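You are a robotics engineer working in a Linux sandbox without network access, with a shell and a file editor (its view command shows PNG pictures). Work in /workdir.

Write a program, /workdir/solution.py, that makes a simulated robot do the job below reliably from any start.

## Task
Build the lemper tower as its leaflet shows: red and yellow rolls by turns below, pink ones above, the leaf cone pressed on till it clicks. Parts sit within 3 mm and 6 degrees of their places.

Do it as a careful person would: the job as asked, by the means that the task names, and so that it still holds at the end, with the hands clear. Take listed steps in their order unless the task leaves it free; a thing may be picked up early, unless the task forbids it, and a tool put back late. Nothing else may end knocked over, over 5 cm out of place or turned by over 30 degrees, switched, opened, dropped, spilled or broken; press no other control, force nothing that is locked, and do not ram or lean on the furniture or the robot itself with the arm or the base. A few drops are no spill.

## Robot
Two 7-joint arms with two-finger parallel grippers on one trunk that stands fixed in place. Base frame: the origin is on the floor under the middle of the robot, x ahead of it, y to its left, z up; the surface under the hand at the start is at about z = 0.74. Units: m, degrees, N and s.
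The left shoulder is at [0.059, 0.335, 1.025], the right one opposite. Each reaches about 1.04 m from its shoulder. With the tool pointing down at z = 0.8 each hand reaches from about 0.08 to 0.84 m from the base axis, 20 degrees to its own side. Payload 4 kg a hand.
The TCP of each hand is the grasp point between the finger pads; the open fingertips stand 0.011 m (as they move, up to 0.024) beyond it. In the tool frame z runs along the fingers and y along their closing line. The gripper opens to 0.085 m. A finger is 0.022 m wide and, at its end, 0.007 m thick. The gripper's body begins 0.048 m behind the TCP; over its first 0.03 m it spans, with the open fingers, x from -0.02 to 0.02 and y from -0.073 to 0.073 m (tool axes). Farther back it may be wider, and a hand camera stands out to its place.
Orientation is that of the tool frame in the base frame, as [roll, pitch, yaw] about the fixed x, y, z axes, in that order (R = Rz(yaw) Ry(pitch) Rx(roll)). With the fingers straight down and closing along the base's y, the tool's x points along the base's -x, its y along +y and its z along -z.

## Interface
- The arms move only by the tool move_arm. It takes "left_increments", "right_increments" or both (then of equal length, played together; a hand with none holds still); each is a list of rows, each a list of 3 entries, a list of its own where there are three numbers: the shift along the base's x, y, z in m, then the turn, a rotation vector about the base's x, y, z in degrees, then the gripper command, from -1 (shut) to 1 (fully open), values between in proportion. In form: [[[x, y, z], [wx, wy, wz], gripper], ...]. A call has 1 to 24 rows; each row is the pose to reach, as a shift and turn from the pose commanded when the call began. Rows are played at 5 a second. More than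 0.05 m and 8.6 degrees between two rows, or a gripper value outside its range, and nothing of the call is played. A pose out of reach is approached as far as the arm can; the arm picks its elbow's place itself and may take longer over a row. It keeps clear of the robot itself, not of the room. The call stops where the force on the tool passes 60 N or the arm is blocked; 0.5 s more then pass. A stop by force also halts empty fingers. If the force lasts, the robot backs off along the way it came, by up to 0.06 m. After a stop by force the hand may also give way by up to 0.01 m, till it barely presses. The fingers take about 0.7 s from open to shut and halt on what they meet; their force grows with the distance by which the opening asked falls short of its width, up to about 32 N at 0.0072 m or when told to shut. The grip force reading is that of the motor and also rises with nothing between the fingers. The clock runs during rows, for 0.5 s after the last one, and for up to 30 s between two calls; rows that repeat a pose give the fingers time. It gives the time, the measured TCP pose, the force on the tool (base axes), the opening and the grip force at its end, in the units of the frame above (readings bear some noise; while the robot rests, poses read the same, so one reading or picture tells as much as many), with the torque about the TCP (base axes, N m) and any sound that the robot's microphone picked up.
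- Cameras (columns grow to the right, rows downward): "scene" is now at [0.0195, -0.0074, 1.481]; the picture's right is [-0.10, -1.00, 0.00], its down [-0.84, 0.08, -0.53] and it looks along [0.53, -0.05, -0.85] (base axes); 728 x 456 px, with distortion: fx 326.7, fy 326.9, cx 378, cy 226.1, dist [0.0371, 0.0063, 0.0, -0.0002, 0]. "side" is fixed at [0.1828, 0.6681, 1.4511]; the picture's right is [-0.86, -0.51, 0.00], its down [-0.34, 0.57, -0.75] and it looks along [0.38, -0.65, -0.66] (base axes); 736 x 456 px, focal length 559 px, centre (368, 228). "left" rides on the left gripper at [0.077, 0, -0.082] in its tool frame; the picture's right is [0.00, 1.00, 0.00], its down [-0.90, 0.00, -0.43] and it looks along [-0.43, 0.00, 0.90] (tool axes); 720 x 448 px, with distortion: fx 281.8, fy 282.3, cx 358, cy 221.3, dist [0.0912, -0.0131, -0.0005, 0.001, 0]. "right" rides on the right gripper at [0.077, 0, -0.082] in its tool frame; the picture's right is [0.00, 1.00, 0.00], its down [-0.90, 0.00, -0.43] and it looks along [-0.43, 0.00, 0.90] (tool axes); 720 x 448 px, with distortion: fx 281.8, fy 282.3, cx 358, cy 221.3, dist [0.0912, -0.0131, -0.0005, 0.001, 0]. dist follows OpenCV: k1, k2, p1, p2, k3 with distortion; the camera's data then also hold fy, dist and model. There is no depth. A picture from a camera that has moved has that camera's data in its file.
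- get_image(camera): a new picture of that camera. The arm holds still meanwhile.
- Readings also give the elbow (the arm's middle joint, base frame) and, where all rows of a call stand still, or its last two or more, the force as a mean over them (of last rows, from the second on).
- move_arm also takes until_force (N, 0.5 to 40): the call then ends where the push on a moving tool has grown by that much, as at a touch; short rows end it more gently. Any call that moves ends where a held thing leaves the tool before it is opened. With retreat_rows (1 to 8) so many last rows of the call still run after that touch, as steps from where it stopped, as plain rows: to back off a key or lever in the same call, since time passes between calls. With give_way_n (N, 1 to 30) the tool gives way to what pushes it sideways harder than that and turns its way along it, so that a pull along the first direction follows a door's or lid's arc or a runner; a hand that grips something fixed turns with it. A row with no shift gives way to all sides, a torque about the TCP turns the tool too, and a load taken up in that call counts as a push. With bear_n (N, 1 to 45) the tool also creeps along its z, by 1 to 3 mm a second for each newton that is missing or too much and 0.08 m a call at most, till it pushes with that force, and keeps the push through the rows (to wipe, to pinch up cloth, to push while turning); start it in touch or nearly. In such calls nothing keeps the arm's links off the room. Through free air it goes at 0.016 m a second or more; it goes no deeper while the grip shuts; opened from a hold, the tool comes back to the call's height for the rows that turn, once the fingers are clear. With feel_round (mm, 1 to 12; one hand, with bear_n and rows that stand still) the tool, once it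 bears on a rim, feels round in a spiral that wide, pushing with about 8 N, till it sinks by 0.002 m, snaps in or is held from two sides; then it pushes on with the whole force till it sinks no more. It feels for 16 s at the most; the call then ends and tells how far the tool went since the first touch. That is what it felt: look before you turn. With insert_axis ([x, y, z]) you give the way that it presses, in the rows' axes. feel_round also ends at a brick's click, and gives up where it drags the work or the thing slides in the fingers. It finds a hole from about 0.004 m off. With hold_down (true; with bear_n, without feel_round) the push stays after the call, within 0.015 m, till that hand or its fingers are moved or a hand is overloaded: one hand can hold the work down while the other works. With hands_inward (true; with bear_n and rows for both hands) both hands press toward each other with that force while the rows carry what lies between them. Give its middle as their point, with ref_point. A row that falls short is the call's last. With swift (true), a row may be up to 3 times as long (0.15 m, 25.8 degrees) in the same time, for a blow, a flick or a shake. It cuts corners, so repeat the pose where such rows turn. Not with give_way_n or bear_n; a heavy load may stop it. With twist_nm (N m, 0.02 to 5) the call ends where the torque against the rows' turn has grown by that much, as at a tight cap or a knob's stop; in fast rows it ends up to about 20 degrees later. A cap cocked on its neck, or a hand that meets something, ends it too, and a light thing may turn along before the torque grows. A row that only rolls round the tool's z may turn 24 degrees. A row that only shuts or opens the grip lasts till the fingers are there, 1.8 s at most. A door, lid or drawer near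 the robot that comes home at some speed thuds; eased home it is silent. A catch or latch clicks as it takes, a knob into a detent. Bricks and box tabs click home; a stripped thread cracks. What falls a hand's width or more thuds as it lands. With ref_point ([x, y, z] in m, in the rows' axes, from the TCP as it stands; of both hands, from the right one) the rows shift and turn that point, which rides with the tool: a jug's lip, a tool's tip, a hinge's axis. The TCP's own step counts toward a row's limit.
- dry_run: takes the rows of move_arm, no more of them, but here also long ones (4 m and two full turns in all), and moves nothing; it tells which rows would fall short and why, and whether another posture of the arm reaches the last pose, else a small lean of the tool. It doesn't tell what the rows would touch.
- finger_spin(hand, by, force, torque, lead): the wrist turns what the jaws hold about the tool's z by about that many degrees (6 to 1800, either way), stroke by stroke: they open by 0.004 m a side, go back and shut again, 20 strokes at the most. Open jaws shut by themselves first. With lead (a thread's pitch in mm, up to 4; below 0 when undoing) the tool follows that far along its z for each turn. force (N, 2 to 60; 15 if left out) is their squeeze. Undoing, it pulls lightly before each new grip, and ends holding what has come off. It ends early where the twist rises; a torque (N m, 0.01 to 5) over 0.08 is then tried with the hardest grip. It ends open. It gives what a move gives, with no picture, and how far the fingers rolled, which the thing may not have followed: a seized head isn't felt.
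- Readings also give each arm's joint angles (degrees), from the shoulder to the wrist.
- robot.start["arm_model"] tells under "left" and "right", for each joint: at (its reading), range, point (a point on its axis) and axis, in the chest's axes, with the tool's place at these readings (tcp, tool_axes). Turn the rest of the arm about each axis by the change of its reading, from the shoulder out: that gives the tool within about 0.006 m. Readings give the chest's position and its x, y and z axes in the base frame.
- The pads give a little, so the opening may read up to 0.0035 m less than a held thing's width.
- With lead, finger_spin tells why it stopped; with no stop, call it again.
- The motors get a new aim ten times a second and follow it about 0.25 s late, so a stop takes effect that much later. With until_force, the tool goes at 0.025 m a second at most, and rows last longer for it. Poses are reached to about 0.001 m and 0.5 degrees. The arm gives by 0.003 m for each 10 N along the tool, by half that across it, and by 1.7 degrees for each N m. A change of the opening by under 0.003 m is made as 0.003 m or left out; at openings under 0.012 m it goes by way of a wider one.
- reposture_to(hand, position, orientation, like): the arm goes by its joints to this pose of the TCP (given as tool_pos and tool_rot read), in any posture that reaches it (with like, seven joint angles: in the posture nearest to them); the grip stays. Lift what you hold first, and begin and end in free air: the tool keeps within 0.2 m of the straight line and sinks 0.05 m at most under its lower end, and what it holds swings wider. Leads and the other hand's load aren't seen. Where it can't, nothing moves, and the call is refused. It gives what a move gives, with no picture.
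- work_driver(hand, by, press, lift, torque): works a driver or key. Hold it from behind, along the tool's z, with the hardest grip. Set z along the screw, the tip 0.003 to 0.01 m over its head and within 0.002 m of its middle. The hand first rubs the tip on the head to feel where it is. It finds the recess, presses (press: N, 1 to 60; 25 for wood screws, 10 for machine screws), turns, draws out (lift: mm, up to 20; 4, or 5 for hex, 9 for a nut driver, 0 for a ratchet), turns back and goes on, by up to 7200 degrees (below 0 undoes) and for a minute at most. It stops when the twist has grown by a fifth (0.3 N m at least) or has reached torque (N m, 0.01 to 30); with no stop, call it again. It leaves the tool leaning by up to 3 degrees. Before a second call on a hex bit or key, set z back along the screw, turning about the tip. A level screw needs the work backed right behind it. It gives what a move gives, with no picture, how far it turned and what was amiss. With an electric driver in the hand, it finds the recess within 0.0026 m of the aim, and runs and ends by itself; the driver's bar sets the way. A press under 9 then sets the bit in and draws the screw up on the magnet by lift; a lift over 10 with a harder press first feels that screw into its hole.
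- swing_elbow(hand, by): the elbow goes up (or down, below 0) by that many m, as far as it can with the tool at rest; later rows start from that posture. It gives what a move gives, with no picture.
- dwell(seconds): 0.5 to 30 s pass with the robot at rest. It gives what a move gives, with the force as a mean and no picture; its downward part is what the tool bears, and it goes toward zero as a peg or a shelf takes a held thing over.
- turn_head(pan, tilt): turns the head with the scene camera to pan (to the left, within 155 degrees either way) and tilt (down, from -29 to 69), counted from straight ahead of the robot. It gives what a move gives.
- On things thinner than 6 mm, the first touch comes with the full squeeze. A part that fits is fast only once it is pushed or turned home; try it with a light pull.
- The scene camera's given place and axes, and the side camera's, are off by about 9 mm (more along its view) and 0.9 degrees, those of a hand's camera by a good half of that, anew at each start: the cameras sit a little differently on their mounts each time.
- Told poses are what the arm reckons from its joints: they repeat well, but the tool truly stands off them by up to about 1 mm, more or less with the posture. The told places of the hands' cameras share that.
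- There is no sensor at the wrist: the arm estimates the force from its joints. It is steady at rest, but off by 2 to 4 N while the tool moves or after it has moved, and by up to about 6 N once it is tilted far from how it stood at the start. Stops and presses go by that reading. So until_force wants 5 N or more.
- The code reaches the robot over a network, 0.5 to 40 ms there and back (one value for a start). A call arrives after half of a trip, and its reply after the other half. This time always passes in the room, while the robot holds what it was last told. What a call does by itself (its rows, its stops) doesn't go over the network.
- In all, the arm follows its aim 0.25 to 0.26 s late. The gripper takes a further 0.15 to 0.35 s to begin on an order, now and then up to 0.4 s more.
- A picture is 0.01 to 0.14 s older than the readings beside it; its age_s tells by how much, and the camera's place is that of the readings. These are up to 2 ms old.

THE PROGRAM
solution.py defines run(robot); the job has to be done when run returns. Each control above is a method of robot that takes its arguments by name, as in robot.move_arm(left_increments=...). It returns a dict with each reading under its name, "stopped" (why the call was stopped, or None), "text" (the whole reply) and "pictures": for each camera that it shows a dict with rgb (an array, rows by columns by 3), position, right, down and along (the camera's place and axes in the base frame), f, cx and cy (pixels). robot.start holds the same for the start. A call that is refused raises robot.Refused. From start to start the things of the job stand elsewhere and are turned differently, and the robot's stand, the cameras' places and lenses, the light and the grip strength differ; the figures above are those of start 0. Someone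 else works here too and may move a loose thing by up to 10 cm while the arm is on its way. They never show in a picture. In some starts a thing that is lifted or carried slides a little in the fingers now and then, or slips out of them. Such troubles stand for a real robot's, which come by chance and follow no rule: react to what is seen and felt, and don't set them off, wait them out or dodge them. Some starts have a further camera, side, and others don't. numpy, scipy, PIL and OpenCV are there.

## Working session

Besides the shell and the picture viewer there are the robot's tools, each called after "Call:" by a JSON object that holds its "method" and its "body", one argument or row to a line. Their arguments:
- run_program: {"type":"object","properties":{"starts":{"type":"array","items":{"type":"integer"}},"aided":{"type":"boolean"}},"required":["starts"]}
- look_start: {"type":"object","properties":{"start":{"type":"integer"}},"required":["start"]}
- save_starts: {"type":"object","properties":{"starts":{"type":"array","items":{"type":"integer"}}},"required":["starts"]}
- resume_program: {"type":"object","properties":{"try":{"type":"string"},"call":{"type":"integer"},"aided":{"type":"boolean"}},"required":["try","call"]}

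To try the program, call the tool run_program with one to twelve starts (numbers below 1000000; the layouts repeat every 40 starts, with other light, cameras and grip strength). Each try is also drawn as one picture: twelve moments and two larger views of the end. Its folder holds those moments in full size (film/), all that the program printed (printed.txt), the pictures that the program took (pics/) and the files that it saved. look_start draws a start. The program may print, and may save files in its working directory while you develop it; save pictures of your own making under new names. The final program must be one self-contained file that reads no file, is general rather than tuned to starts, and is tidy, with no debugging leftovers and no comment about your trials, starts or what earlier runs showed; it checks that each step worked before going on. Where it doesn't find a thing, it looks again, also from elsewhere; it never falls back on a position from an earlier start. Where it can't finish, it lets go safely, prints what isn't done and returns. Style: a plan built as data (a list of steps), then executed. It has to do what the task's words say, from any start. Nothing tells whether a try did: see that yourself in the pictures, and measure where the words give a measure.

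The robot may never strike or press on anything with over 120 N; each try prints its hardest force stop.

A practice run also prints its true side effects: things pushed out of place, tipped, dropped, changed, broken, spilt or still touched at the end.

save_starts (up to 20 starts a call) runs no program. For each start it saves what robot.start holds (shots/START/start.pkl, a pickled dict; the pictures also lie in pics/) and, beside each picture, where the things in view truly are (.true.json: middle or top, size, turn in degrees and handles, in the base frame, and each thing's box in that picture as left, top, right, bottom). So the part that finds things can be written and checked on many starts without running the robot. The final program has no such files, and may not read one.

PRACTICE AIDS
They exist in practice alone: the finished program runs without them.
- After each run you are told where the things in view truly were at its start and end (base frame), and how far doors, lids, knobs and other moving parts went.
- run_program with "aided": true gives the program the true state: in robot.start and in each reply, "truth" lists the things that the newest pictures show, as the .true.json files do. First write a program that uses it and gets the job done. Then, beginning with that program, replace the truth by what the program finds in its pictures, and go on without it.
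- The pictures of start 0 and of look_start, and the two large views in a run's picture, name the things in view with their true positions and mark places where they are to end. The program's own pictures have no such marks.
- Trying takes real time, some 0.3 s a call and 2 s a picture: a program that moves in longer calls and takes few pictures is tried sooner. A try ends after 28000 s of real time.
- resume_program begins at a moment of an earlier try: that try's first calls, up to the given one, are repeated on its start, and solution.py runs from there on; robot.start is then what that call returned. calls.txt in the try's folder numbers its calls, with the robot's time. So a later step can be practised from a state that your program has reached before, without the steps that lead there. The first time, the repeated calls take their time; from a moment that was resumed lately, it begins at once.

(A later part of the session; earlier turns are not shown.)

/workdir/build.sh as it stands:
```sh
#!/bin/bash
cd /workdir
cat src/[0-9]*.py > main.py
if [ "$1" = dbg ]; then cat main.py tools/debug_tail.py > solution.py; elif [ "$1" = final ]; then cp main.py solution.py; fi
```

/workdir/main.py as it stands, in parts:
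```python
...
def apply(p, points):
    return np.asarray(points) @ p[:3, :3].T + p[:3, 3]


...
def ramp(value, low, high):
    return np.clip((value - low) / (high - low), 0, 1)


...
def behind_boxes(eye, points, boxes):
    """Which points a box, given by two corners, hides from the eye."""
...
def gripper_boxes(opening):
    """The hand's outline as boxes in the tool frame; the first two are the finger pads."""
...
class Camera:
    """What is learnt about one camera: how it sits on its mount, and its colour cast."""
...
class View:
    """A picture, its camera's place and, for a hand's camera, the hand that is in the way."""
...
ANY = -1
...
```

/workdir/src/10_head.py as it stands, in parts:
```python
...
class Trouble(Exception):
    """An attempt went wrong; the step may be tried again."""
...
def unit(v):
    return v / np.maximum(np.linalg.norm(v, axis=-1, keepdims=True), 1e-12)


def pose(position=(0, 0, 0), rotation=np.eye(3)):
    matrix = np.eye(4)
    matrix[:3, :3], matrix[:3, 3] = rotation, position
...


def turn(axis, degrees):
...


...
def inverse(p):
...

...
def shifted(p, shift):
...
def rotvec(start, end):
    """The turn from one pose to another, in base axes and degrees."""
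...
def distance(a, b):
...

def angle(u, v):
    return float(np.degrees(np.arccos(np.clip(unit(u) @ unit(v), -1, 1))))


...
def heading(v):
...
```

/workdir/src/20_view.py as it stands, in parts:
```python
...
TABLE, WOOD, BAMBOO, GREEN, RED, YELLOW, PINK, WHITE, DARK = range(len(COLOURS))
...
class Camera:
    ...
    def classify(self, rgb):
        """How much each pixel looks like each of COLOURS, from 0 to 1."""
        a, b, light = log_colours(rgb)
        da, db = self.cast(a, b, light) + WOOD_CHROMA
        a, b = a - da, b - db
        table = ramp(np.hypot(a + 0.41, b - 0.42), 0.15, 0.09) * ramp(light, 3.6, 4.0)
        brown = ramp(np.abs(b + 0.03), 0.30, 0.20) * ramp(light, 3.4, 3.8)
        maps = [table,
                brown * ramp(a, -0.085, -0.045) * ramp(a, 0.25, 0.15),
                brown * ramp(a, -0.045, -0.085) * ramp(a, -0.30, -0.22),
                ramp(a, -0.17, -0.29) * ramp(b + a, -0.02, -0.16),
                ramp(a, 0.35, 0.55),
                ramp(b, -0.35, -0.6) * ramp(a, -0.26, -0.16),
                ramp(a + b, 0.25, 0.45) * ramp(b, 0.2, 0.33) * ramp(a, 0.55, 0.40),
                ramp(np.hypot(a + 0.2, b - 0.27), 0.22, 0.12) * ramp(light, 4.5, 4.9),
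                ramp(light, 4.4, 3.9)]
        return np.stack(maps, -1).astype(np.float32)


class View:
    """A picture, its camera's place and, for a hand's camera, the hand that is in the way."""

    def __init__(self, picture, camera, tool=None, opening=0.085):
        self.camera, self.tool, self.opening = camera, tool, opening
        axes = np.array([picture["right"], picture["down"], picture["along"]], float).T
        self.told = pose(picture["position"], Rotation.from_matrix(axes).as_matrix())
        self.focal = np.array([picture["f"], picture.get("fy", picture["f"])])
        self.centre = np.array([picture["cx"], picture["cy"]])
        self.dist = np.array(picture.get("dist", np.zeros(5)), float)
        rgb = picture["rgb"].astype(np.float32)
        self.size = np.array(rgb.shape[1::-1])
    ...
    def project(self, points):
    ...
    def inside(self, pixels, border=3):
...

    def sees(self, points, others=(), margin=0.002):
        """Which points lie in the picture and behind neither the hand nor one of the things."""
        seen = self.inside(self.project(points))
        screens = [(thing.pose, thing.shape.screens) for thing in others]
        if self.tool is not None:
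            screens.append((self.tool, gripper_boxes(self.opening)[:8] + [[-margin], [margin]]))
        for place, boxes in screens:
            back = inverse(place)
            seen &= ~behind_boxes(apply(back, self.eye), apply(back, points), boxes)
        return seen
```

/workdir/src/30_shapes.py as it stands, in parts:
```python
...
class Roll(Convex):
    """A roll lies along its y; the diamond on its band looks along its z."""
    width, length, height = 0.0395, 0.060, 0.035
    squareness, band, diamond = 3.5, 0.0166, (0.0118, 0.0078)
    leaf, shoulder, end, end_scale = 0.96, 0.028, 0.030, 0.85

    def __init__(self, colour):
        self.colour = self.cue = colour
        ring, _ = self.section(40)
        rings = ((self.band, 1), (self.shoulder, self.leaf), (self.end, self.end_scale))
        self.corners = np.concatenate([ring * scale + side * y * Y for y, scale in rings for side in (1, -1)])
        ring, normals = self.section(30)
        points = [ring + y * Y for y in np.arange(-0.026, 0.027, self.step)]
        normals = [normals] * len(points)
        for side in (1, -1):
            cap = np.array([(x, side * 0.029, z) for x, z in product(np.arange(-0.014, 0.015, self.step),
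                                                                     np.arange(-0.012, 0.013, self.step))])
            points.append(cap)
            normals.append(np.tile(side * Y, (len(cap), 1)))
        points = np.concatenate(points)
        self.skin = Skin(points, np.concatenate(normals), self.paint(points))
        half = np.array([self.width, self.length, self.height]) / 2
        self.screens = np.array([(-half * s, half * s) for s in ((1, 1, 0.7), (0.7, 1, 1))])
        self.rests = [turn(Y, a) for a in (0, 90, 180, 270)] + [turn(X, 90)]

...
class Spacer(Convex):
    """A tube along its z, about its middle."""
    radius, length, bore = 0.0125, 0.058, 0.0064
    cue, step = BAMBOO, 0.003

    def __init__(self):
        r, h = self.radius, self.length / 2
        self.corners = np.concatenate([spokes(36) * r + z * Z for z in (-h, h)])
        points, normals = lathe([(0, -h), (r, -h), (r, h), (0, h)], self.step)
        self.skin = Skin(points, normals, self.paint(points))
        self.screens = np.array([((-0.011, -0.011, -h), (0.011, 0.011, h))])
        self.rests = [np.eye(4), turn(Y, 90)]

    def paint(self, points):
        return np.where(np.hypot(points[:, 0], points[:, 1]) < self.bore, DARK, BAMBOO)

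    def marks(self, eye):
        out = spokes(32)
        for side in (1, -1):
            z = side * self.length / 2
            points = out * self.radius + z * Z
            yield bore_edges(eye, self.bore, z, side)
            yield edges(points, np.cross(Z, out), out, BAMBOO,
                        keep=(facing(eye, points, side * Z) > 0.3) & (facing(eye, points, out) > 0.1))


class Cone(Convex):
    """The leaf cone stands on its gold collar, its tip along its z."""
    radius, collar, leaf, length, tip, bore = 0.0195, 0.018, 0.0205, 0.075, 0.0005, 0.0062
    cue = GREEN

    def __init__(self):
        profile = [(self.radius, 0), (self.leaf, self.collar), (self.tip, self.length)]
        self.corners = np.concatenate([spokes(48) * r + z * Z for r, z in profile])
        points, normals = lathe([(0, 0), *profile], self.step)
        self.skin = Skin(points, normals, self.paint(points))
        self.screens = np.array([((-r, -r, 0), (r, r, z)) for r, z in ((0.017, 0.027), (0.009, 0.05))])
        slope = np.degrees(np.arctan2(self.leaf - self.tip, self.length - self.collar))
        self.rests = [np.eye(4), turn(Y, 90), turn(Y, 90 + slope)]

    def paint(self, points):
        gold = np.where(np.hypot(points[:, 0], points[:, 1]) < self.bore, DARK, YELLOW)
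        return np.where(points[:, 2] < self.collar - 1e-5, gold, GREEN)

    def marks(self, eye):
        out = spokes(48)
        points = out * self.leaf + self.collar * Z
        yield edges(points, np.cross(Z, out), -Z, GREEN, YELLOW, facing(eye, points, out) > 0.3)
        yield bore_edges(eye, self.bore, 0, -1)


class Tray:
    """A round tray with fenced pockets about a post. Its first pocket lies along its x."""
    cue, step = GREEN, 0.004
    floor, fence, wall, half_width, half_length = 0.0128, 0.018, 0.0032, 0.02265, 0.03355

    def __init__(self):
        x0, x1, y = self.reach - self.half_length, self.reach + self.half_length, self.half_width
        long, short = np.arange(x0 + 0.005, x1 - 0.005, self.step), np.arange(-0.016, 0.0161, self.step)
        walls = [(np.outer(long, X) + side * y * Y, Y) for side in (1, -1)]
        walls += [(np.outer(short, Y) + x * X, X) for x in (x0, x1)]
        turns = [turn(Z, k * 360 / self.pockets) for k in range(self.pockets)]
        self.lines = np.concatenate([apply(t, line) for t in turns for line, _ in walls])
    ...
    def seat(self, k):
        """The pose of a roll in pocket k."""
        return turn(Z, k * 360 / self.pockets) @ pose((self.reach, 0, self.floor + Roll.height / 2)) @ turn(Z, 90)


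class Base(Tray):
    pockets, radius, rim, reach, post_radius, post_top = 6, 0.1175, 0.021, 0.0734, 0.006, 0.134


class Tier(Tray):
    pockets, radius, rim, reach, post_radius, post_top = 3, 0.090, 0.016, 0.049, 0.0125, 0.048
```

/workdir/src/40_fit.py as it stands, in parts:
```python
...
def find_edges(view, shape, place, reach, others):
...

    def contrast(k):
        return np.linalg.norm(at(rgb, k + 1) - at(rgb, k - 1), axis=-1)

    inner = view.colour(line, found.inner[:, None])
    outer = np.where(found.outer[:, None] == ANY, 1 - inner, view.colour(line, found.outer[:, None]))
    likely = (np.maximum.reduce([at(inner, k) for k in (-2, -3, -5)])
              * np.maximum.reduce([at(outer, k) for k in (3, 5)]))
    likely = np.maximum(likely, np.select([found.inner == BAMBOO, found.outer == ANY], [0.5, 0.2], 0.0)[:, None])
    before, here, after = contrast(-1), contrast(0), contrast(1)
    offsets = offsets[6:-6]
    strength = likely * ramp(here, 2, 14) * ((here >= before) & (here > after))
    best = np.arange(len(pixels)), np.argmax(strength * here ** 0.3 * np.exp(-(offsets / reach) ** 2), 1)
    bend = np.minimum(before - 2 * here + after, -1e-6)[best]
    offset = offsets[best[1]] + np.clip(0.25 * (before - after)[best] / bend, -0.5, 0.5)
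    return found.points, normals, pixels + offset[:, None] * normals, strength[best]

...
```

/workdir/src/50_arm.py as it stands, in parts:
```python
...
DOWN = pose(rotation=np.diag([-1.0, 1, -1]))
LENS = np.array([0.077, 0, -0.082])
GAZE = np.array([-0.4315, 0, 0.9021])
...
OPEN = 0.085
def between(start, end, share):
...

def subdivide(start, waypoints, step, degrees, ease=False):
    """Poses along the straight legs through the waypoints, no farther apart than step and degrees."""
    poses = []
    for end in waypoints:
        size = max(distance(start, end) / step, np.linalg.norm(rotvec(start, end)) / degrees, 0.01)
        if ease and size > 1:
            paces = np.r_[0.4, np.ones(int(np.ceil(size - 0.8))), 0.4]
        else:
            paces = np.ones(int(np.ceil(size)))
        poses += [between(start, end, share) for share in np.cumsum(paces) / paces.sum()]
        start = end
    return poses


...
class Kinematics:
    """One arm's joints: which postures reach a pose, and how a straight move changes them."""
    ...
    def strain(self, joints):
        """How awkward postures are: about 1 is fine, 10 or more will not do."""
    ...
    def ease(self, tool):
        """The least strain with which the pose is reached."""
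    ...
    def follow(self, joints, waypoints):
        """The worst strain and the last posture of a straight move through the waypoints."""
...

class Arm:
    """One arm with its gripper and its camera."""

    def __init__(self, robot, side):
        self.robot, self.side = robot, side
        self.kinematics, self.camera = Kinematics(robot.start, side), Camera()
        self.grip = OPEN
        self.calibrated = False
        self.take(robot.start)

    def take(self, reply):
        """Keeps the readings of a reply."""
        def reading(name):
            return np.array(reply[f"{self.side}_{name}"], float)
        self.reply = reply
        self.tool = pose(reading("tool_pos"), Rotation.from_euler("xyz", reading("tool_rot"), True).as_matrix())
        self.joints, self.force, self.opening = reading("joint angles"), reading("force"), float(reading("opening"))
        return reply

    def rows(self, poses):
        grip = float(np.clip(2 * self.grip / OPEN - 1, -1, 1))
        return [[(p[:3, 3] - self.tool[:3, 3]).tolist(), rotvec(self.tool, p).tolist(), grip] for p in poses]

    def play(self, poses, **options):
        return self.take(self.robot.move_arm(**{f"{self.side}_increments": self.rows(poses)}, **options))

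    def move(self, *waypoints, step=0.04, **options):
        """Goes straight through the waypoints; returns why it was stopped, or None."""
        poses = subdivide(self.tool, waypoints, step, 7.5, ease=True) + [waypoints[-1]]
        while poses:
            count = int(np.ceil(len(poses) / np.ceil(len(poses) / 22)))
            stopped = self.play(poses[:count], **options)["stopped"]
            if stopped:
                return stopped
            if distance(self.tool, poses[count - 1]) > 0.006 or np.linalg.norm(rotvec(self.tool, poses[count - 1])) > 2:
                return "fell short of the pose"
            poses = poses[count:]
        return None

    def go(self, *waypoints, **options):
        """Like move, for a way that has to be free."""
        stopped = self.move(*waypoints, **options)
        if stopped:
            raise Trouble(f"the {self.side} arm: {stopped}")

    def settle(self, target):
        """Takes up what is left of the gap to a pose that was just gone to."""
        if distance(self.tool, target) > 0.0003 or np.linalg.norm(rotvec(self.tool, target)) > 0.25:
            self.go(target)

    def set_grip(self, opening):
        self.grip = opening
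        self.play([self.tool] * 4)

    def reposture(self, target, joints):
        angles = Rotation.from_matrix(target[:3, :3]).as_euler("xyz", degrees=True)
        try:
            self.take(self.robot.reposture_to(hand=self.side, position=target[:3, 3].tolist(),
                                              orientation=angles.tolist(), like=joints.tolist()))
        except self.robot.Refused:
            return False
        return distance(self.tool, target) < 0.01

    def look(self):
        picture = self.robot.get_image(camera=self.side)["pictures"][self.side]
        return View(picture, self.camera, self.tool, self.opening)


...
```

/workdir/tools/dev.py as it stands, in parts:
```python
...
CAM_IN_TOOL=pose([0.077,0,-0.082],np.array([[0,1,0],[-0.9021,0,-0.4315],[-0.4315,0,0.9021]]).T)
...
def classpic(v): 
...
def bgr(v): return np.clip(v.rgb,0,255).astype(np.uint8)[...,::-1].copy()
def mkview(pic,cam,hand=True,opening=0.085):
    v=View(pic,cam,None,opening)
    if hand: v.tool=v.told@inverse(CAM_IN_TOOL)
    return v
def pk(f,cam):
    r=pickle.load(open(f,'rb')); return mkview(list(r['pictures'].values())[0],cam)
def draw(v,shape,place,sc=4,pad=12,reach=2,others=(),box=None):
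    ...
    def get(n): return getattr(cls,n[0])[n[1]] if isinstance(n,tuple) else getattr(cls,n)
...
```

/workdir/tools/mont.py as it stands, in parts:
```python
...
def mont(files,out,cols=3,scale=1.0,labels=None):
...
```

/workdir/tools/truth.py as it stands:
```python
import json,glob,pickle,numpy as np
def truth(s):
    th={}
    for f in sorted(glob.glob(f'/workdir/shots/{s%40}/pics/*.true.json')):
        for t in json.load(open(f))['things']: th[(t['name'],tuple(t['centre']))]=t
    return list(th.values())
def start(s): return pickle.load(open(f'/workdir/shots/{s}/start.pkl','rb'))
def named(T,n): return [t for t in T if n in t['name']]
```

View /workdir/view/a.png

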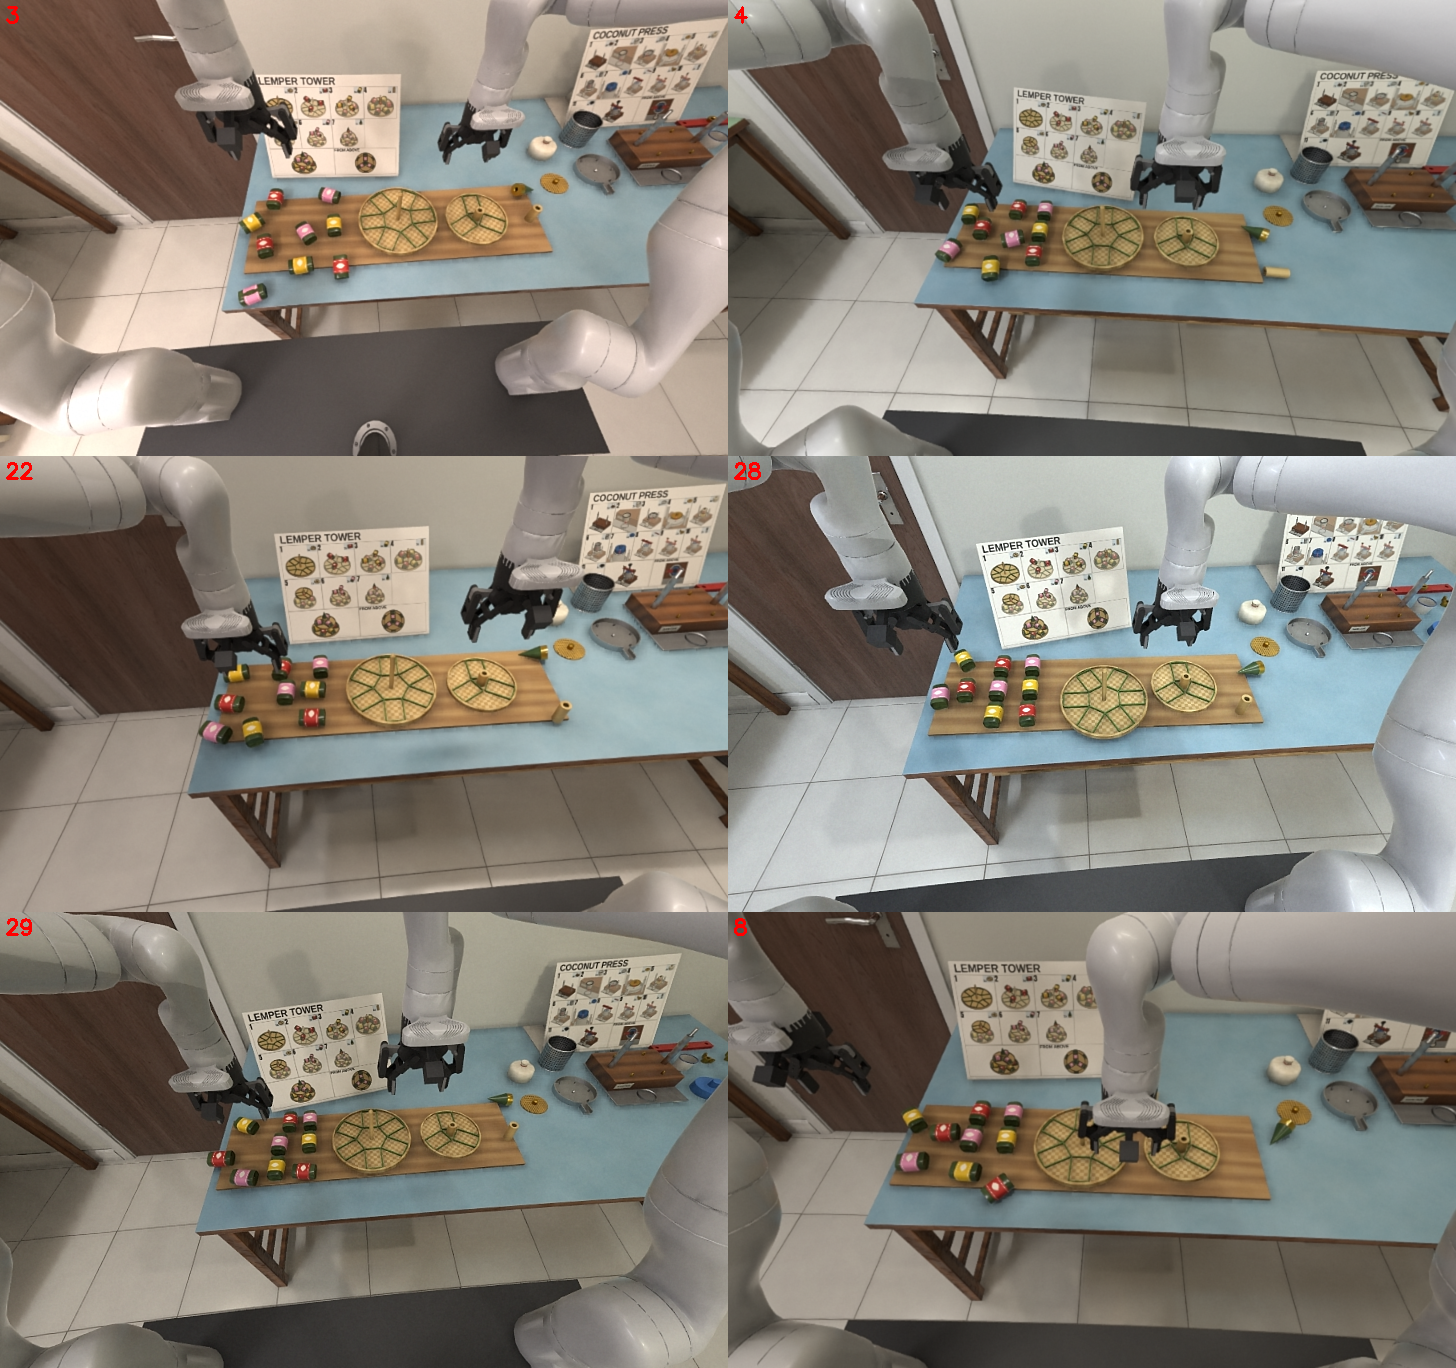

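```bash
cd /workdir && python3 - <<'EOF'
s=open('src/50_arm.py').read()
i=s.index('class Arm:')
s=s[:i]+'''class Arm:
    """One arm with its gripper and its camera. aim is the pose that it was last told."""

    def __init__(self, robot, side):
        self.robot, self.side = robot, side
        self.kinematics, self.camera = Kinematics(robot.start, side), Camera()
        self.outward = self.kinematics.outward
        self.grip, self.calibrated = OPEN, False
        self.take(robot.start)
        self.aim = self.tool

    def take(self, reply):
        """Keeps the readings of a reply."""
        def reading(name):
            return np.array(reply[f"{self.side}_{name}"], float)
        self.reply = reply
        self.tool = pose(reading("tool_pos"), Rotation.from_euler("xyz", reading("tool_rot"), True).as_matrix())
        self.joints, self.force = reading("joint angles"), reading("force")
        self.opening, self.squeeze = float(reading("opening")), float(reading("grip_force"))

    def play(self, poses, **options):
        """One call of move_arm; returns why it ended early, or None."""
        grip = float(np.clip(2 * self.grip / OPEN - 1, -1, 1))
        rows = [[(p[:3, 3] - self.aim[:3, 3]).tolist(), rotvec(self.aim, p).tolist(), grip] for p in poses]
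        self.take(self.robot.move_arm(**{f"{self.side}_increments": rows}, **options))
        stopped = self.reply["stopped"]
        if not stopped and (distance(self.tool, poses[-1]) > 0.006 or swing(self.tool, poses[-1]) > 3):
            stopped = "it fell short of the pose"
        self.aim = self.tool if stopped else between(poses[-1], self.tool, 0.3)
        return stopped

    def move(self, waypoints, step=0.04, **options):
        """Goes straight through the waypoints; returns why it was stopped, or None."""
        poses = subdivide(self.aim, waypoints, step, 7.5, ease=True) + [waypoints[-1]]
        while poses:
            count = int(np.ceil(len(poses) / np.ceil(len(poses) / 22)))
            stopped = self.play(poses[:count], **options)
            if stopped:
                return stopped
            poses = poses[count:]
        return None

    def go(self, waypoints, **options):
        """Like move, for a way that has to be free."""
        stopped = self.move(waypoints, **options)
        if stopped:
            raise Trouble(f"the {self.side} arm was stopped: {stopped}")

    def set_grip(self, opening):
        self.grip = opening
        return self.play([self.aim] * 4)

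    def reposture(self, target):
        """Goes by its joints to the pose, in the posture that suits it best."""
        postures = self.kinematics.postures(target)
        angles = Rotation.from_matrix(target[:3, :3]).as_euler("xyz", degrees=True)
        try:
            self.take(self.robot.reposture_to(
                hand=self.side, position=target[:3, 3].tolist(), orientation=angles.tolist(),
                like=postures[np.argmin(self.kinematics.strain(postures))].tolist()))
        except self.robot.Refused as refusal:
            raise Trouble(f"the {self.side} arm cannot change its posture: {refusal}")
        self.aim = self.tool

    def look(self):
        picture = self.robot.get_image(camera=self.side)["pictures"][self.side]
        return View(picture, self.camera, self.tool, self.opening)


def gaze_at(point, yaw, pitch, away):
    """The tool's pose for a look at the point from that far away; at pitch 25 it is straight down."""
    tool = turn(Z, yaw) @ turn(Y, pitch) @ DOWN
    return shifted(tool, point - tool[:3, :3] @ (LENS + away * GAZE))


'''
s=s.replace('''def subdivide(''','''def crossings(start, end):
    """Two ways from pose to pose along a straight line: the tool rolls one way round, or the other."""
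    a, b = start[:3, 2], end[:3, 2]
    lean = unit(np.cross(a, b)) * angle(a, b)
    roll = heading((inverse(turn(lean, 1) @ start) @ end)[:3, 0])
    for total in (roll, roll - np.copysign(360, roll)):
        shares = np.linspace(0, 1, 2 + int(abs(total) / 40))[1:]
        yield [pose(start[:3, 3] + s * (end[:3, 3] - start[:3, 3]),
                    (turn(lean, s) @ start @ turn(Z, s * total))[:3, :3]) for s in shares]


def subdivide(''')
s=s.replace('''    poses = []
    for end in waypoints:
        size = max(distance(start, end) / step, np.linalg.norm(rotvec(start, end)) / degrees, 0.01)
        if ease and size > 1:
            paces = np.r_[0.4, np.ones(int(np.ceil(size - 0.8))), 0.4]
        else:
            paces = np.ones(int(np.ceil(size)))
        poses += [between(start, end, share) for share in np.cumsum(paces) / paces.sum()]
        start = end
    return poses
''','''    poses = []
    for end in waypoints:
        count = int(np.ceil(max(distance(start, end) / step, swing(start, end) / degrees, 0.01)))
        poses += [between(start, end, k / count) for k in range(1, count + 1)]
        start = end
    return poses
''').replace("def subdivide(start, waypoints, step, degrees, ease=False):","def subdivide(start, waypoints, step, degrees):")
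s=s.replace('''        poses = subdivide(self.aim, waypoints, step, 7.5, ease=True) + [waypoints[-1]]
''','''        poses = [self.aim] + subdivide(self.aim, waypoints, step, 7.5)
        poses = [between(poses[0], poses[1], 0.35), *poses[1:-1], between(poses[-2], poses[-1], 0.7), poses[-1], poses[-1]]
''')
open('src/50_arm.py','w').write(s)
s=open('src/10_head.py').read()
s=s.replace('''def angle(u, v):''','''def swing(a, b):
    return float(np.linalg.norm(rotvec(a, b)))


def angle(u, v):''')
open('src/10_head.py','w').write(s)
s=open('src/30_shapes.py').read()
s=s.replace("""    width, length, height = 0.0395, 0.060, 0.035
    squareness, band, diamond = 3.5, 0.0166, (0.0118, 0.0078)
    leaf, shoulder, end, end_scale = 0.96, 0.028, 0.030, 0.85""","""    width, length, height = 0.0402, 0.0596, 0.035
    squareness, band, diamond, taper = 3.0, 0.017, (0.0117, 0.0084), 0.915""")
s=s.replace("rings = ((self.band, 1), (self.shoulder, self.leaf), (self.end, self.end_scale))","rings = ((self.band, 1), (self.length / 2, self.taper))")
s=s.replace("self.floor + Roll.height / 2","self.floor + 0.017")
s=s.replace("radius, length, bore = 0.0125, 0.058, 0.0064","radius, length, bore = 0.0126, 0.058, 0.00645")
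s=s.replace("= 0.0195, 0.018, 0.0205, 0.075, 0.0005, 0.0062","= 0.0194, 0.0183, 0.0202, 0.075, 0.0005, 0.0063")
s=s.replace("floor, fence, wall, half_width, half_length = 0.0128, 0.018, 0.0032, 0.02265, 0.03355","wall, half_width, half_length = 0.0032, 0.02265, 0.03355")
s=s.replace("""6, 0.1175, 0.021, 0.0734, 0.006, 0.134
""","""6, 0.1175, 0.021, 0.0734, 0.006, 0.134
    floor, fence = 0.0128, 0.018
""").replace("""3, 0.090, 0.016, 0.049, 0.0125, 0.048
""","""3, 0.090, 0.016, 0.0488, 0.0125, 0.048
    floor, fence = 0.008, 0.0138
""")
open('src/30_shapes.py','w').write(s)
EOF
cat > tools/debug_tail.py <<'EOF'


import pickle, time
def snap(arm, name):
    r = arm.robot.get_image(camera=arm.side)
    pickle.dump({'pictures': r['pictures'], 'tool': arm.tool, 'opening': arm.opening, 'truth': r.get('truth')}, open(name + '.pkl', 'wb'))
def hop(arm, t, z=None):
    z = max(arm.aim[2, 3], t[2, 3])
    a, b = shifted(arm.aim, (z - arm.aim[2, 3]) * Z), shifted(t, (z - t[2, 3]) * Z)
    opts = [([a] + w + [t]) for w in crossings(a, b)]
    res = [arm.kinematics.follow(arm.joints, w) for w in opts]
    k = int(np.argmin([r[0] for r in res])); e = arm.kinematics.ease(t)
    if e > 9: print('skip', t[:3, 3].round(2), e); return False
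    if res[k][0] > 10 or arm.kinematics.strain(res[k][1]) > e + 2.5:
        print('repost', arm.side, arm.joints, round(res[k][0], 1), round(e, 1))
        hi = shifted(t, max(0, 1.06 - t[2, 3]) * Z)
        arm.go([shifted(arm.aim, max(0, 1.06 - arm.aim[2, 3]) * Z)]); arm.reposture(hi); arm.go([t])
    else:
        arm.go(opts[k])
        d = np.abs(arm.joints - res[k][1]).max()
        if d > 8: print('pred off', arm.side, arm.joints, res[k][1].round(0))
    return True
def run(robot):
    L, R = Arm(robot, 'left'), Arm(robot, 'right')
    base = np.array([t for t in robot.start['truth'] if t['name'] == 'tower base'][0]['centre']); base[2] = 0.762
    for arm, other in ((L, R), (R, L)):
        o = arm.outward
        hop(other, shifted(turn(Z, o * 90) @ DOWN, (0.25, -o * 0.58, 1.10)))
        for i, (x, y, yaw) in enumerate([(0.38, 0.30, -15), (0.50, 0.50, -90), (0.62, 0.30, -180), (0.50, 0.12, -270)]):
            if hop(arm, shifted(turn(Z, o * yaw) @ DOWN, (x, o * y, 1.05))): snap(arm, f'{arm.side}_s{i}')
        for i, (yaw, pitch) in enumerate([(-270, 0), (-225, 20), (-180, 15), (-110, -5), (-70, 20), (-20, -5)]):
            t = gaze_at(base, o * yaw, pitch, 0.29)
            if hop(arm, t): snap(arm, f'{arm.side}_c{i}')
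    print('t', R.reply['t'])
EOF
./build.sh dbg
```

```text
(no output)
```

Call:
{"method": "run_program", "body": {
  "starts": [3,4,22,25],
  "aided": true
}}

```text
start 3: the program ran to its end; ended at 132 s after 56 calls; force stops 0; side effects: none; picture: runs/006_start3/film.png
truly, at the start (base frame, m): tower base middle [0.477, -0.104, 0.816], turned -176.0 degrees; bamboo spacer middle [0.458, -0.5, 0.778], turned -165.0 degrees; upper tier middle [0.468, -0.34, 0.773], turned -89.0 degrees; red party roll middle [0.332, 0.066, 0.764], turned -87.0 degrees; yellow party roll middle [0.343, 0.172, 0.766], turned -173.0 degrees; red party roll middle [0.409, 0.276, 0.766], turned -79.0 degrees; yellow party roll middle [0.489, 0.323, 0.766], turned 36.0 degrees; red party roll middle [0.572, 0.266, 0.766], turned 83.0 degrees; yellow party roll middle [0.464, 0.085, 0.766], turned -87.0 degrees; pink party roll middle [0.275, 0.29, 0.757], turned -161.0 degrees; pink party roll middle [0.443, 0.165, 0.766], turned 120.0 degrees; pink party roll middle [0.576, 0.1, 0.766], turned 158.0 degrees; leaf cone middle [0.561, -0.518, 0.762], turned -39.0 degrees; tower parts board middle [0.466, -0.1, 0.744], turned -89.0 degrees; tower leaflet middle [0.768, 0.08, 0.873], turned -93.0 degrees
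truly, at the end (base frame, m): tower base middle [0.477, -0.104, 0.816], turned -176.0 degrees; bamboo spacer middle [0.458, -0.5, 0.778], turned -165.0 degrees; upper tier middle [0.468, -0.34, 0.773], turned -89.0 degrees; red party roll middle [0.332, 0.066, 0.764], turned -87.0 degrees; yellow party roll middle [0.343, 0.172, 0.766], turned -173.0 degrees; red party roll middle [0.409, 0.276, 0.766], turned -79.0 degrees; yellow party roll middle [0.489, 0.323, 0.766], turned 36.0 degrees; red party roll middle [0.572, 0.266, 0.766], turned 83.0 degrees; yellow party roll middle [0.464, 0.085, 0.766], turned -87.0 degrees; pink party roll middle [0.275, 0.29, 0.757], turned -161.0 degrees; pink party roll middle [0.443, 0.165, 0.766], turned 120.0 degrees; pink party roll middle [0.576, 0.1, 0.766], turned 158.0 degrees; leaf cone middle [0.561, -0.518, 0.762], turned -39.0 degrees; tower parts board middle [0.466, -0.1, 0.744], turned -89.0 degrees; tower leaflet middle [0.768, 0.08, 0.873], turned -93.0 degrees
pred off right [-69.4   0.7 -16.3  95.9   0.   83.5 -36.9] [-77.   1. -25.  96.   0.  83. -37.]
repost left [ -2.9  13.8 -33.2  83.7   7.5  84.7 149.8] 10.5 0.9
skip [ 0.48 -0.12  0.95] inf
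repost right [-69.4   0.7 -16.3  95.9   0.   83.5 -36.9] 17.4 0.9
t 132.3

start 4: the program crashed; ended at 36 s after 16 calls; force stops 0; side effects: none; picture: runs/006_start4/film.png
truly, at the start (base frame, m): tower base middle [0.623, 0.053, 0.816], turned -90.0 degrees; bamboo spacer middle [0.527, -0.413, 0.752], turned -2.0 degrees; upper tier middle [0.621, -0.187, 0.773], turned -90.0 degrees; red party roll middle [0.541, 0.239, 0.766], turned -87.0 degrees; yellow party roll middle [0.492, 0.344, 0.764], turned 99.0 degrees; red party roll middle [0.625, 0.408, 0.766], turned -88.0 degrees; yellow party roll middle [0.682, 0.462, 0.766], turned 95.0 degrees; red party roll middle [0.708, 0.322, 0.766], turned -94.0 degrees; yellow party roll middle [0.624, 0.238, 0.766], turned -88.0 degrees; pink party roll middle [0.544, 0.476, 0.766], turned 71.0 degrees; pink party roll middle [0.593, 0.31, 0.766], turned 21.0 degrees; pink party roll middle [0.707, 0.237, 0.766], turned -88.0 degrees; leaf cone middle [0.663, -0.387, 0.759], turned -29.0 degrees; tower parts board middle [0.623, 0.053, 0.744], turned -90.0 degrees
truly, at the end (base frame, m): tower base middle [0.623, 0.053, 0.816], turned -90.0 degrees; bamboo spacer middle [0.527, -0.413, 0.752], turned -2.0 degrees; upper tier middle [0.621, -0.187, 0.773], turned -90.0 degrees; red party roll middle [0.541, 0.239, 0.766], turned -87.0 degrees; yellow party roll middle [0.492, 0.344, 0.764], turned 99.0 degrees; red party roll middle [0.625, 0.408, 0.766], turned -88.0 degrees; yellow party roll middle [0.682, 0.462, 0.766], turned 95.0 degrees; red party roll middle [0.708, 0.322, 0.766], turned -94.0 degrees; yellow party roll middle [0.624, 0.238, 0.766], turned -88.0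 degrees; pink party roll middle [0.544, 0.476, 0.766], turned 71.0 degrees; pink party roll middle [0.593, 0.31, 0.766], turned 21.0 degrees; pink party roll middle [0.707, 0.237, 0.766], turned -88.0 degrees; leaf cone middle [0.663, -0.387, 0.759], turned -29.0 degrees; tower parts board middle [0.623, 0.053, 0.744], turned -90.0 degrees
repost left [-43.3  27.8 -72.9  90.6  26.8  81.5 148.2] 5.5 0.9
repost left [ -6.2  36.2 -60.6  72.6  31.1  87.8  39.7] 13.9 0.0
Traceback (most recent call last):
  File "solution.py", line 801, in run
    if hop(arm, t): snap(arm, f'{arm.side}_c{i}')
       ~~~^^^^^^^^
  File "solution.py", line 785, in hop
    arm.go([shifted(arm.aim, max(0, 1.06 - arm.aim[2, 3]) * Z)]); arm.reposture(hi); arm.go([t])
                                                                  ~~~~~~~~~~~~~^^^^
  File "solution.py", line 753, in reposture
    like=postures[np.argmin(self.kinematics.strain(postures))].tolist()))
                  ~~~~~~~~~^^^^^^^^^^^^^^^^^^^^^^^^^^^^^^^^^^
ValueError: attempt to get argmin of an empty sequence

start 22: the program ran to its end; ended at 128 s after 52 calls; force stops 0; side effects: none; picture: runs/006_start22/film.png
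truly, at the start (base frame, m): tower base middle [0.63, -0.096, 0.816], turned -91.0 degrees; bamboo spacer middle [0.504, -0.492, 0.778], turned 156.0 degrees; upper tier middle [0.627, -0.336, 0.773], turned -91.0 degrees; red party roll middle [0.549, 0.106, 0.766], turned -4.0 degrees; yellow party roll middle [0.521, 0.243, 0.766], turned 106.0 degrees; red party roll middle [0.611, 0.311, 0.766], turned 169.0 degrees; yellow party roll middle [0.712, 0.31, 0.766], turned 9.0 degrees; red party roll middle [0.716, 0.191, 0.766], turned -102.0 degrees; yellow party roll middle [0.637, 0.106, 0.766], turned -8.0 degrees; pink party roll middle [0.528, 0.328, 0.766], turned -24.0 degrees; pink party roll middle [0.634, 0.174, 0.766], turned -95.0 degrees; pink party roll middle [0.716, 0.088, 0.766], turned -89.0 degrees; leaf cone middle [0.719, -0.508, 0.762], turned 33.0 degrees; tower parts board middle [0.63, -0.096, 0.744], turned -91.0 degrees
truly, at the end (base frame, m): tower base middle [0.63, -0.096, 0.816], turned -91.0 degrees; bamboo spacer middle [0.504, -0.492, 0.778], turned 156.0 degrees; upper tier middle [0.627, -0.336, 0.773], turned -91.0 degrees; red party roll middle [0.549, 0.106, 0.766], turned -4.0 degrees; yellow party roll middle [0.521, 0.243, 0.766], turned 106.0 degrees; red party roll middle [0.611, 0.311, 0.766], turned 169.0 degrees; yellow party roll middle [0.712, 0.31, 0.766], turned 9.0 degrees; red party roll middle [0.716, 0.191, 0.766], turned -102.0 degrees; yellow party roll middle [0.637, 0.106, 0.766], turned -8.0 degrees; pink party roll middle [0.528, 0.328, 0.766], turned -24.0 degrees; pink party roll middle [0.634, 0.174, 0.766], turned -95.0 degrees; pink party roll middle [0.716, 0.088, 0.766], turned -89.0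 degrees; leaf cone middle [0.719, -0.508, 0.762], turned 33.0 degrees; tower parts board middle [0.63, -0.096, 0.744], turned -91.0 degrees; tower leaflet middle [0.938, -0.026, 0.873], turned -89.0 degrees
pred off right [-78.5   1.  -25.7  95.6   0.3  83.4 -37.1] [-88.   1. -35.  96.   1.  83. -38.]
repost left [ -7.1  29.9 -39.5  83.4  19.3  73.6 145.9] 10.1 0.9
skip [ 0.63 -0.14  0.94] inf
skip [ 0.64 -0.11  0.95] inf
repost left [ 19.9  60.2 -61.7  49.9  53.1  86.8 137.5] 24.2 0.6
repost right [-78.5   1.  -25.7  95.6   0.3  83.4 -37.1] 21.9 1.0
skip [ 0.64 -0.08  0.95] inf
t 127.8

start 25: the program ran to its end; ended at 131 s after 54 calls; force stops 0; side effects: none; picture: runs/006_start25/film.png
truly, at the start (base frame, m): tower base middle [0.524, 0.044, 0.816], turned -90.0 degrees; bamboo spacer middle [0.418, -0.382, 0.778], turned 139.0 degrees; upper tier middle [0.426, -0.228, 0.773], turned 117.0 degrees; red party roll middle [0.431, 0.22, 0.766], turned -123.0 degrees; yellow party roll middle [0.441, 0.313, 0.766], turned -94.0 degrees; red party roll middle [0.484, 0.392, 0.766], turned 3.0 degrees; yellow party roll middle [0.542, 0.481, 0.765], turned -57.0 degrees; red party roll middle [0.607, 0.314, 0.766], turned -94.0 degrees; yellow party roll middle [0.524, 0.229, 0.766], turned -88.0 degrees; pink party roll middle [0.408, 0.433, 0.766], turned -108.0 degrees; pink party roll middle [0.524, 0.314, 0.766], turned -94.0 degrees; pink party roll middle [0.607, 0.229, 0.766], turned -88.0 degrees; leaf cone middle [0.657, -0.41, 0.753], turned -71.0 degrees; tower parts board middle [0.524, 0.044, 0.744], turned -90.0 degrees
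truly, at the end (base frame, m): tower base middle [0.524, 0.044, 0.816], turned -90.0 degrees; bamboo spacer middle [0.418, -0.382, 0.778], turned 139.0 degrees; upper tier middle [0.426, -0.228, 0.773], turned 117.0 degrees; red party roll middle [0.431, 0.22, 0.766], turned -123.0 degrees; yellow party roll middle [0.441, 0.313, 0.766], turned -94.0 degrees; red party roll middle [0.484, 0.392, 0.766], turned 3.0 degrees; yellow party roll middle [0.542, 0.481, 0.765], turned -57.0 degrees; red party roll middle [0.607, 0.314, 0.766], turned -94.0 degrees; yellow party roll middle [0.524, 0.229, 0.766], turned -88.0 degrees; pink party roll middle [0.408, 0.433, 0.766], turned -108.0 degrees; pink party roll middle [0.524, 0.314, 0.766], turned -94.0 degrees; pink party roll middle [0.607, 0.229, 0.766], turned -88.0 degrees; leaf cone middle [0.657, -0.41, 0.753], turned -71.0 degrees; tower parts board middle [0.524, 0.044, 0.744], turned -90.0 degrees; tower leaflet middle [0.859, 0.158, 0.873], turned -75.0 degrees
repost left [121.2 -42.7  68.4 104.7  39.1  93.2 138. ] 6.8 0.0
pred off left [-124.1    7.3  -78.4   94.8    7.3   83.8  -44.9] [-115.    4.  -66.   95.    4.   83.  -41.]
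repost right [-30.9  -0.2  22.3  96.8   0.   83.6 -36.9] 11.3 0.9
skip [0.53 0.06 0.95] 42.685307892488694
t 130.7
```

```bash
cd /workdir
python3 - <<'EOF'
import sys; sys.path.insert(0,'/workdir/tools')
from dev import *
ims=[]
for s,side,n in ((3,'left','s0'),(3,'left','s1'),(3,'left','s2'),(25,'right','s0'),(25,'right','s2'),(25,'right','s3')):
    v=pk(f'runs/006_start{s}/{side}_{n}.pkl',Camera()); ims+=[bgr(v),classpic(v)]
mont(ims,'view/a.png',4,0.62)
EOF
```

```text
(no output)
```

View /workdir/view/a.png

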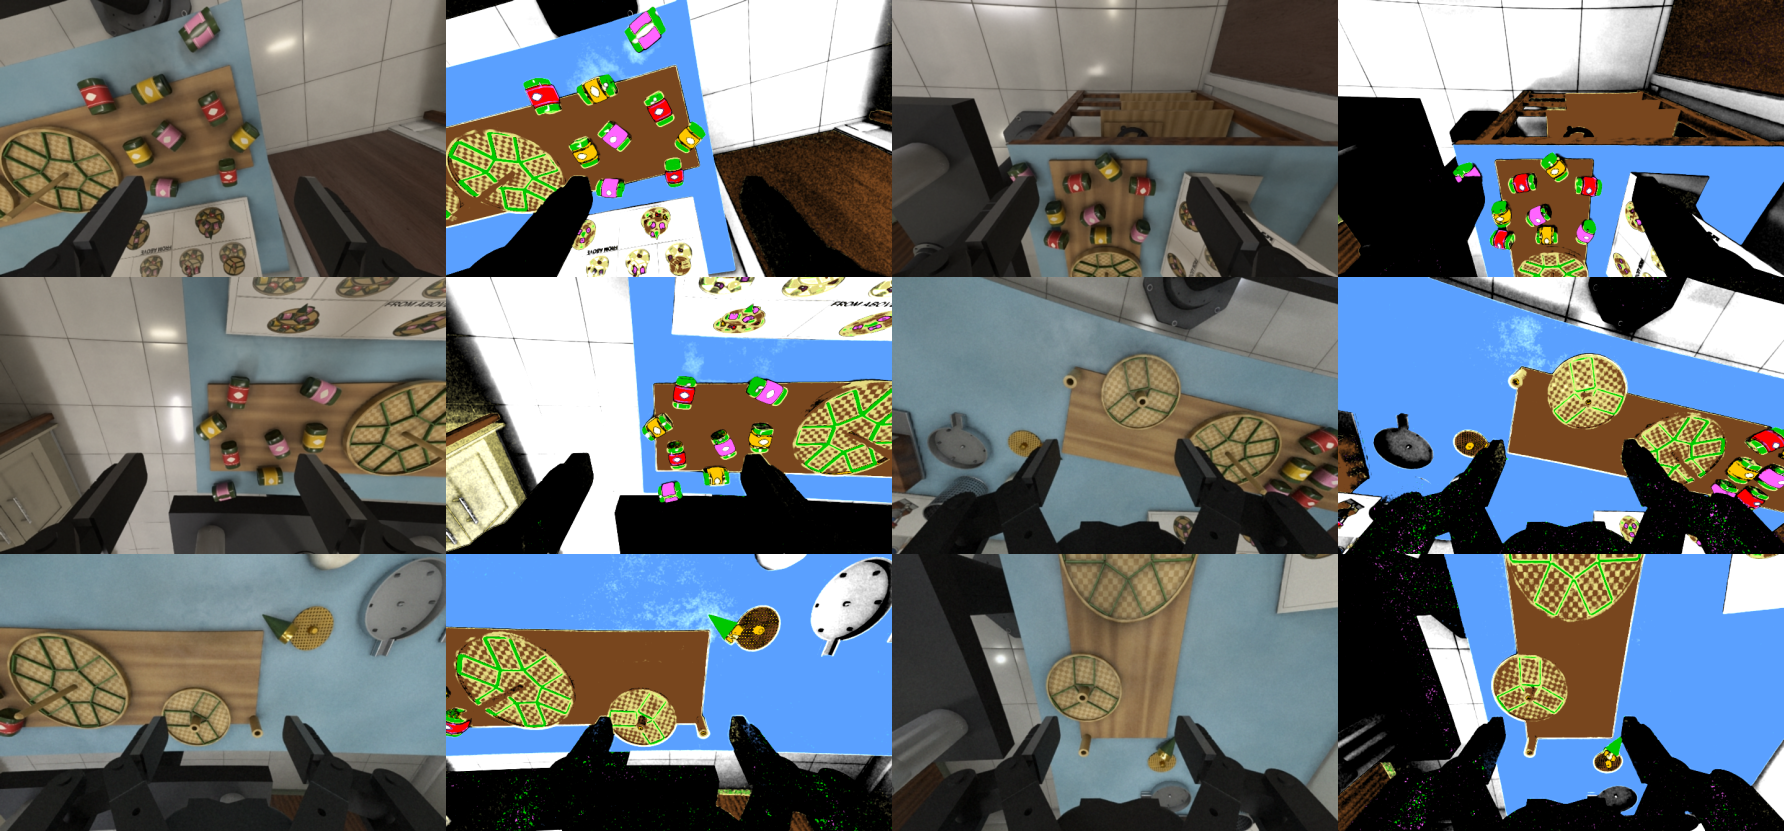

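```bash
cd /workdir && python3 - <<'EOF'
s=open('src/20_view.py').read()
s=s.replace('''        maps = [table,
                brown * ramp(a, -0.085, -0.045) * ramp(a, 0.25, 0.15),
                brown * ramp(a, -0.045, -0.085) * ramp(a, -0.30, -0.22),
''','''        wood = brown * ramp(a, -0.085, -0.045) * ramp(a, 0.25, 0.15)
        maps = [table,
                wood,
                brown * ramp(a, -0.045, -0.085) * ramp(a, -0.30, -0.22) + wood / 2,
''')
i=s.index('    def sees(')
s=s[:i]+'''    def sees(self, points, others=(), margin=0.0):
        """Which points lie in the picture and behind neither the hand nor one of the things."""
        seen = self.inside(self.project(points))
        eye = self.eye
        screens = [(self.tool, gripper_boxes(self.opening)[:8] + [[-0.002], [0.002]])]
        if len(points):
            middle = points.mean(0)
            ray, spread = unit(middle - eye), np.linalg.norm(points - middle, axis=1).max()
            for thing in others:
                offset = thing.pose[:3, 3] - eye
                if offset @ offset - (offset @ ray) ** 2 < (spread + thing.shape.size) ** 2:
                    screens.append((thing.pose, thing.shape.screens + [[-margin], [margin]]))
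        for place, boxes in screens:
            back = inverse(place)
            seen[seen] = ~behind_boxes(apply(back, eye), apply(back, points[seen]), boxes)
        return seen


'''
s=s.replace('''    """A picture, its camera's place and, for a hand's camera, the hand that is in the way."""

    def __init__(self, picture, camera, tool=None, opening=0.085):''','''    """A hand camera's picture, with the camera's place and the hand that is in the way."""

    def __init__(self, picture, camera, tool, opening):''')
open('src/20_view.py','w').write(s)
s=open('src/40_fit.py').read()
s=s.replace("np.select([found.inner == BAMBOO, found.outer == ANY], [0.5, 0.2], 0.0)[:, None])","0.2 * (found.outer[:, None] == ANY))")
open('src/40_fit.py','w').write(s)
s=open('tools/dev.py').read()
s=s.replace('''    v=View(pic,cam,None,opening)
    if hand: v.tool=v.told@inverse(CAM_IN_TOOL)''','''    v=View(pic,cam,None,opening)
    v.tool=v.told@inverse(CAM_IN_TOOL)''').replace("return mkview(list(r['pictures'].values())[0],cam)","return mkview(list(r['pictures'].values())[0],cam,True,r.get('opening',0.085))")
open('tools/dev.py','w').write(s)
EOF
python3 - <<'EOF'
import sys; sys.path.insert(0,'/workdir/tools')
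import os; os.system('/workdir/build.sh')
from dev import *
ims=[]
for n in ('s0','s2'):
    v=pk(f'runs/006_start3/left_{n}.pkl',Camera()); u=v.project(np.array([0.275,0.29,0.76])).astype(int)
    ims.append(cv2.resize(bgr(v)[max(u[1]-45,0):u[1]+45,u[0]-45:u[0]+45],None,fx=5,fy=5,interpolation=cv2.INTER_CUBIC))
# robot plate: ortho views at different levels
for z in (0.80,0.86,0.92):
  acc=[]
  for n in ('s1','s2'):
    v=pk(f'runs/006_start3/left_{n}.pkl',Camera())
    g=np.mgrid[0:0.45:0.001,0.1:0.55:0.001].transpose(1,2,0); uv=v.project(np.dstack([g,np.full(g.shape[:2],z)])).astype(np.float32)
    acc.append(cv2.remap(bgr(v),uv[...,0],uv[...,1],cv2.INTER_LINEAR).mean(2))
  im=np.dstack([acc[0],acc[1],acc[1]]); ims.append((255*(im/255)**0.6).astype(np.uint8))
mont(ims,'view/a.png',3)
EOF
```

```text
(no output)
```

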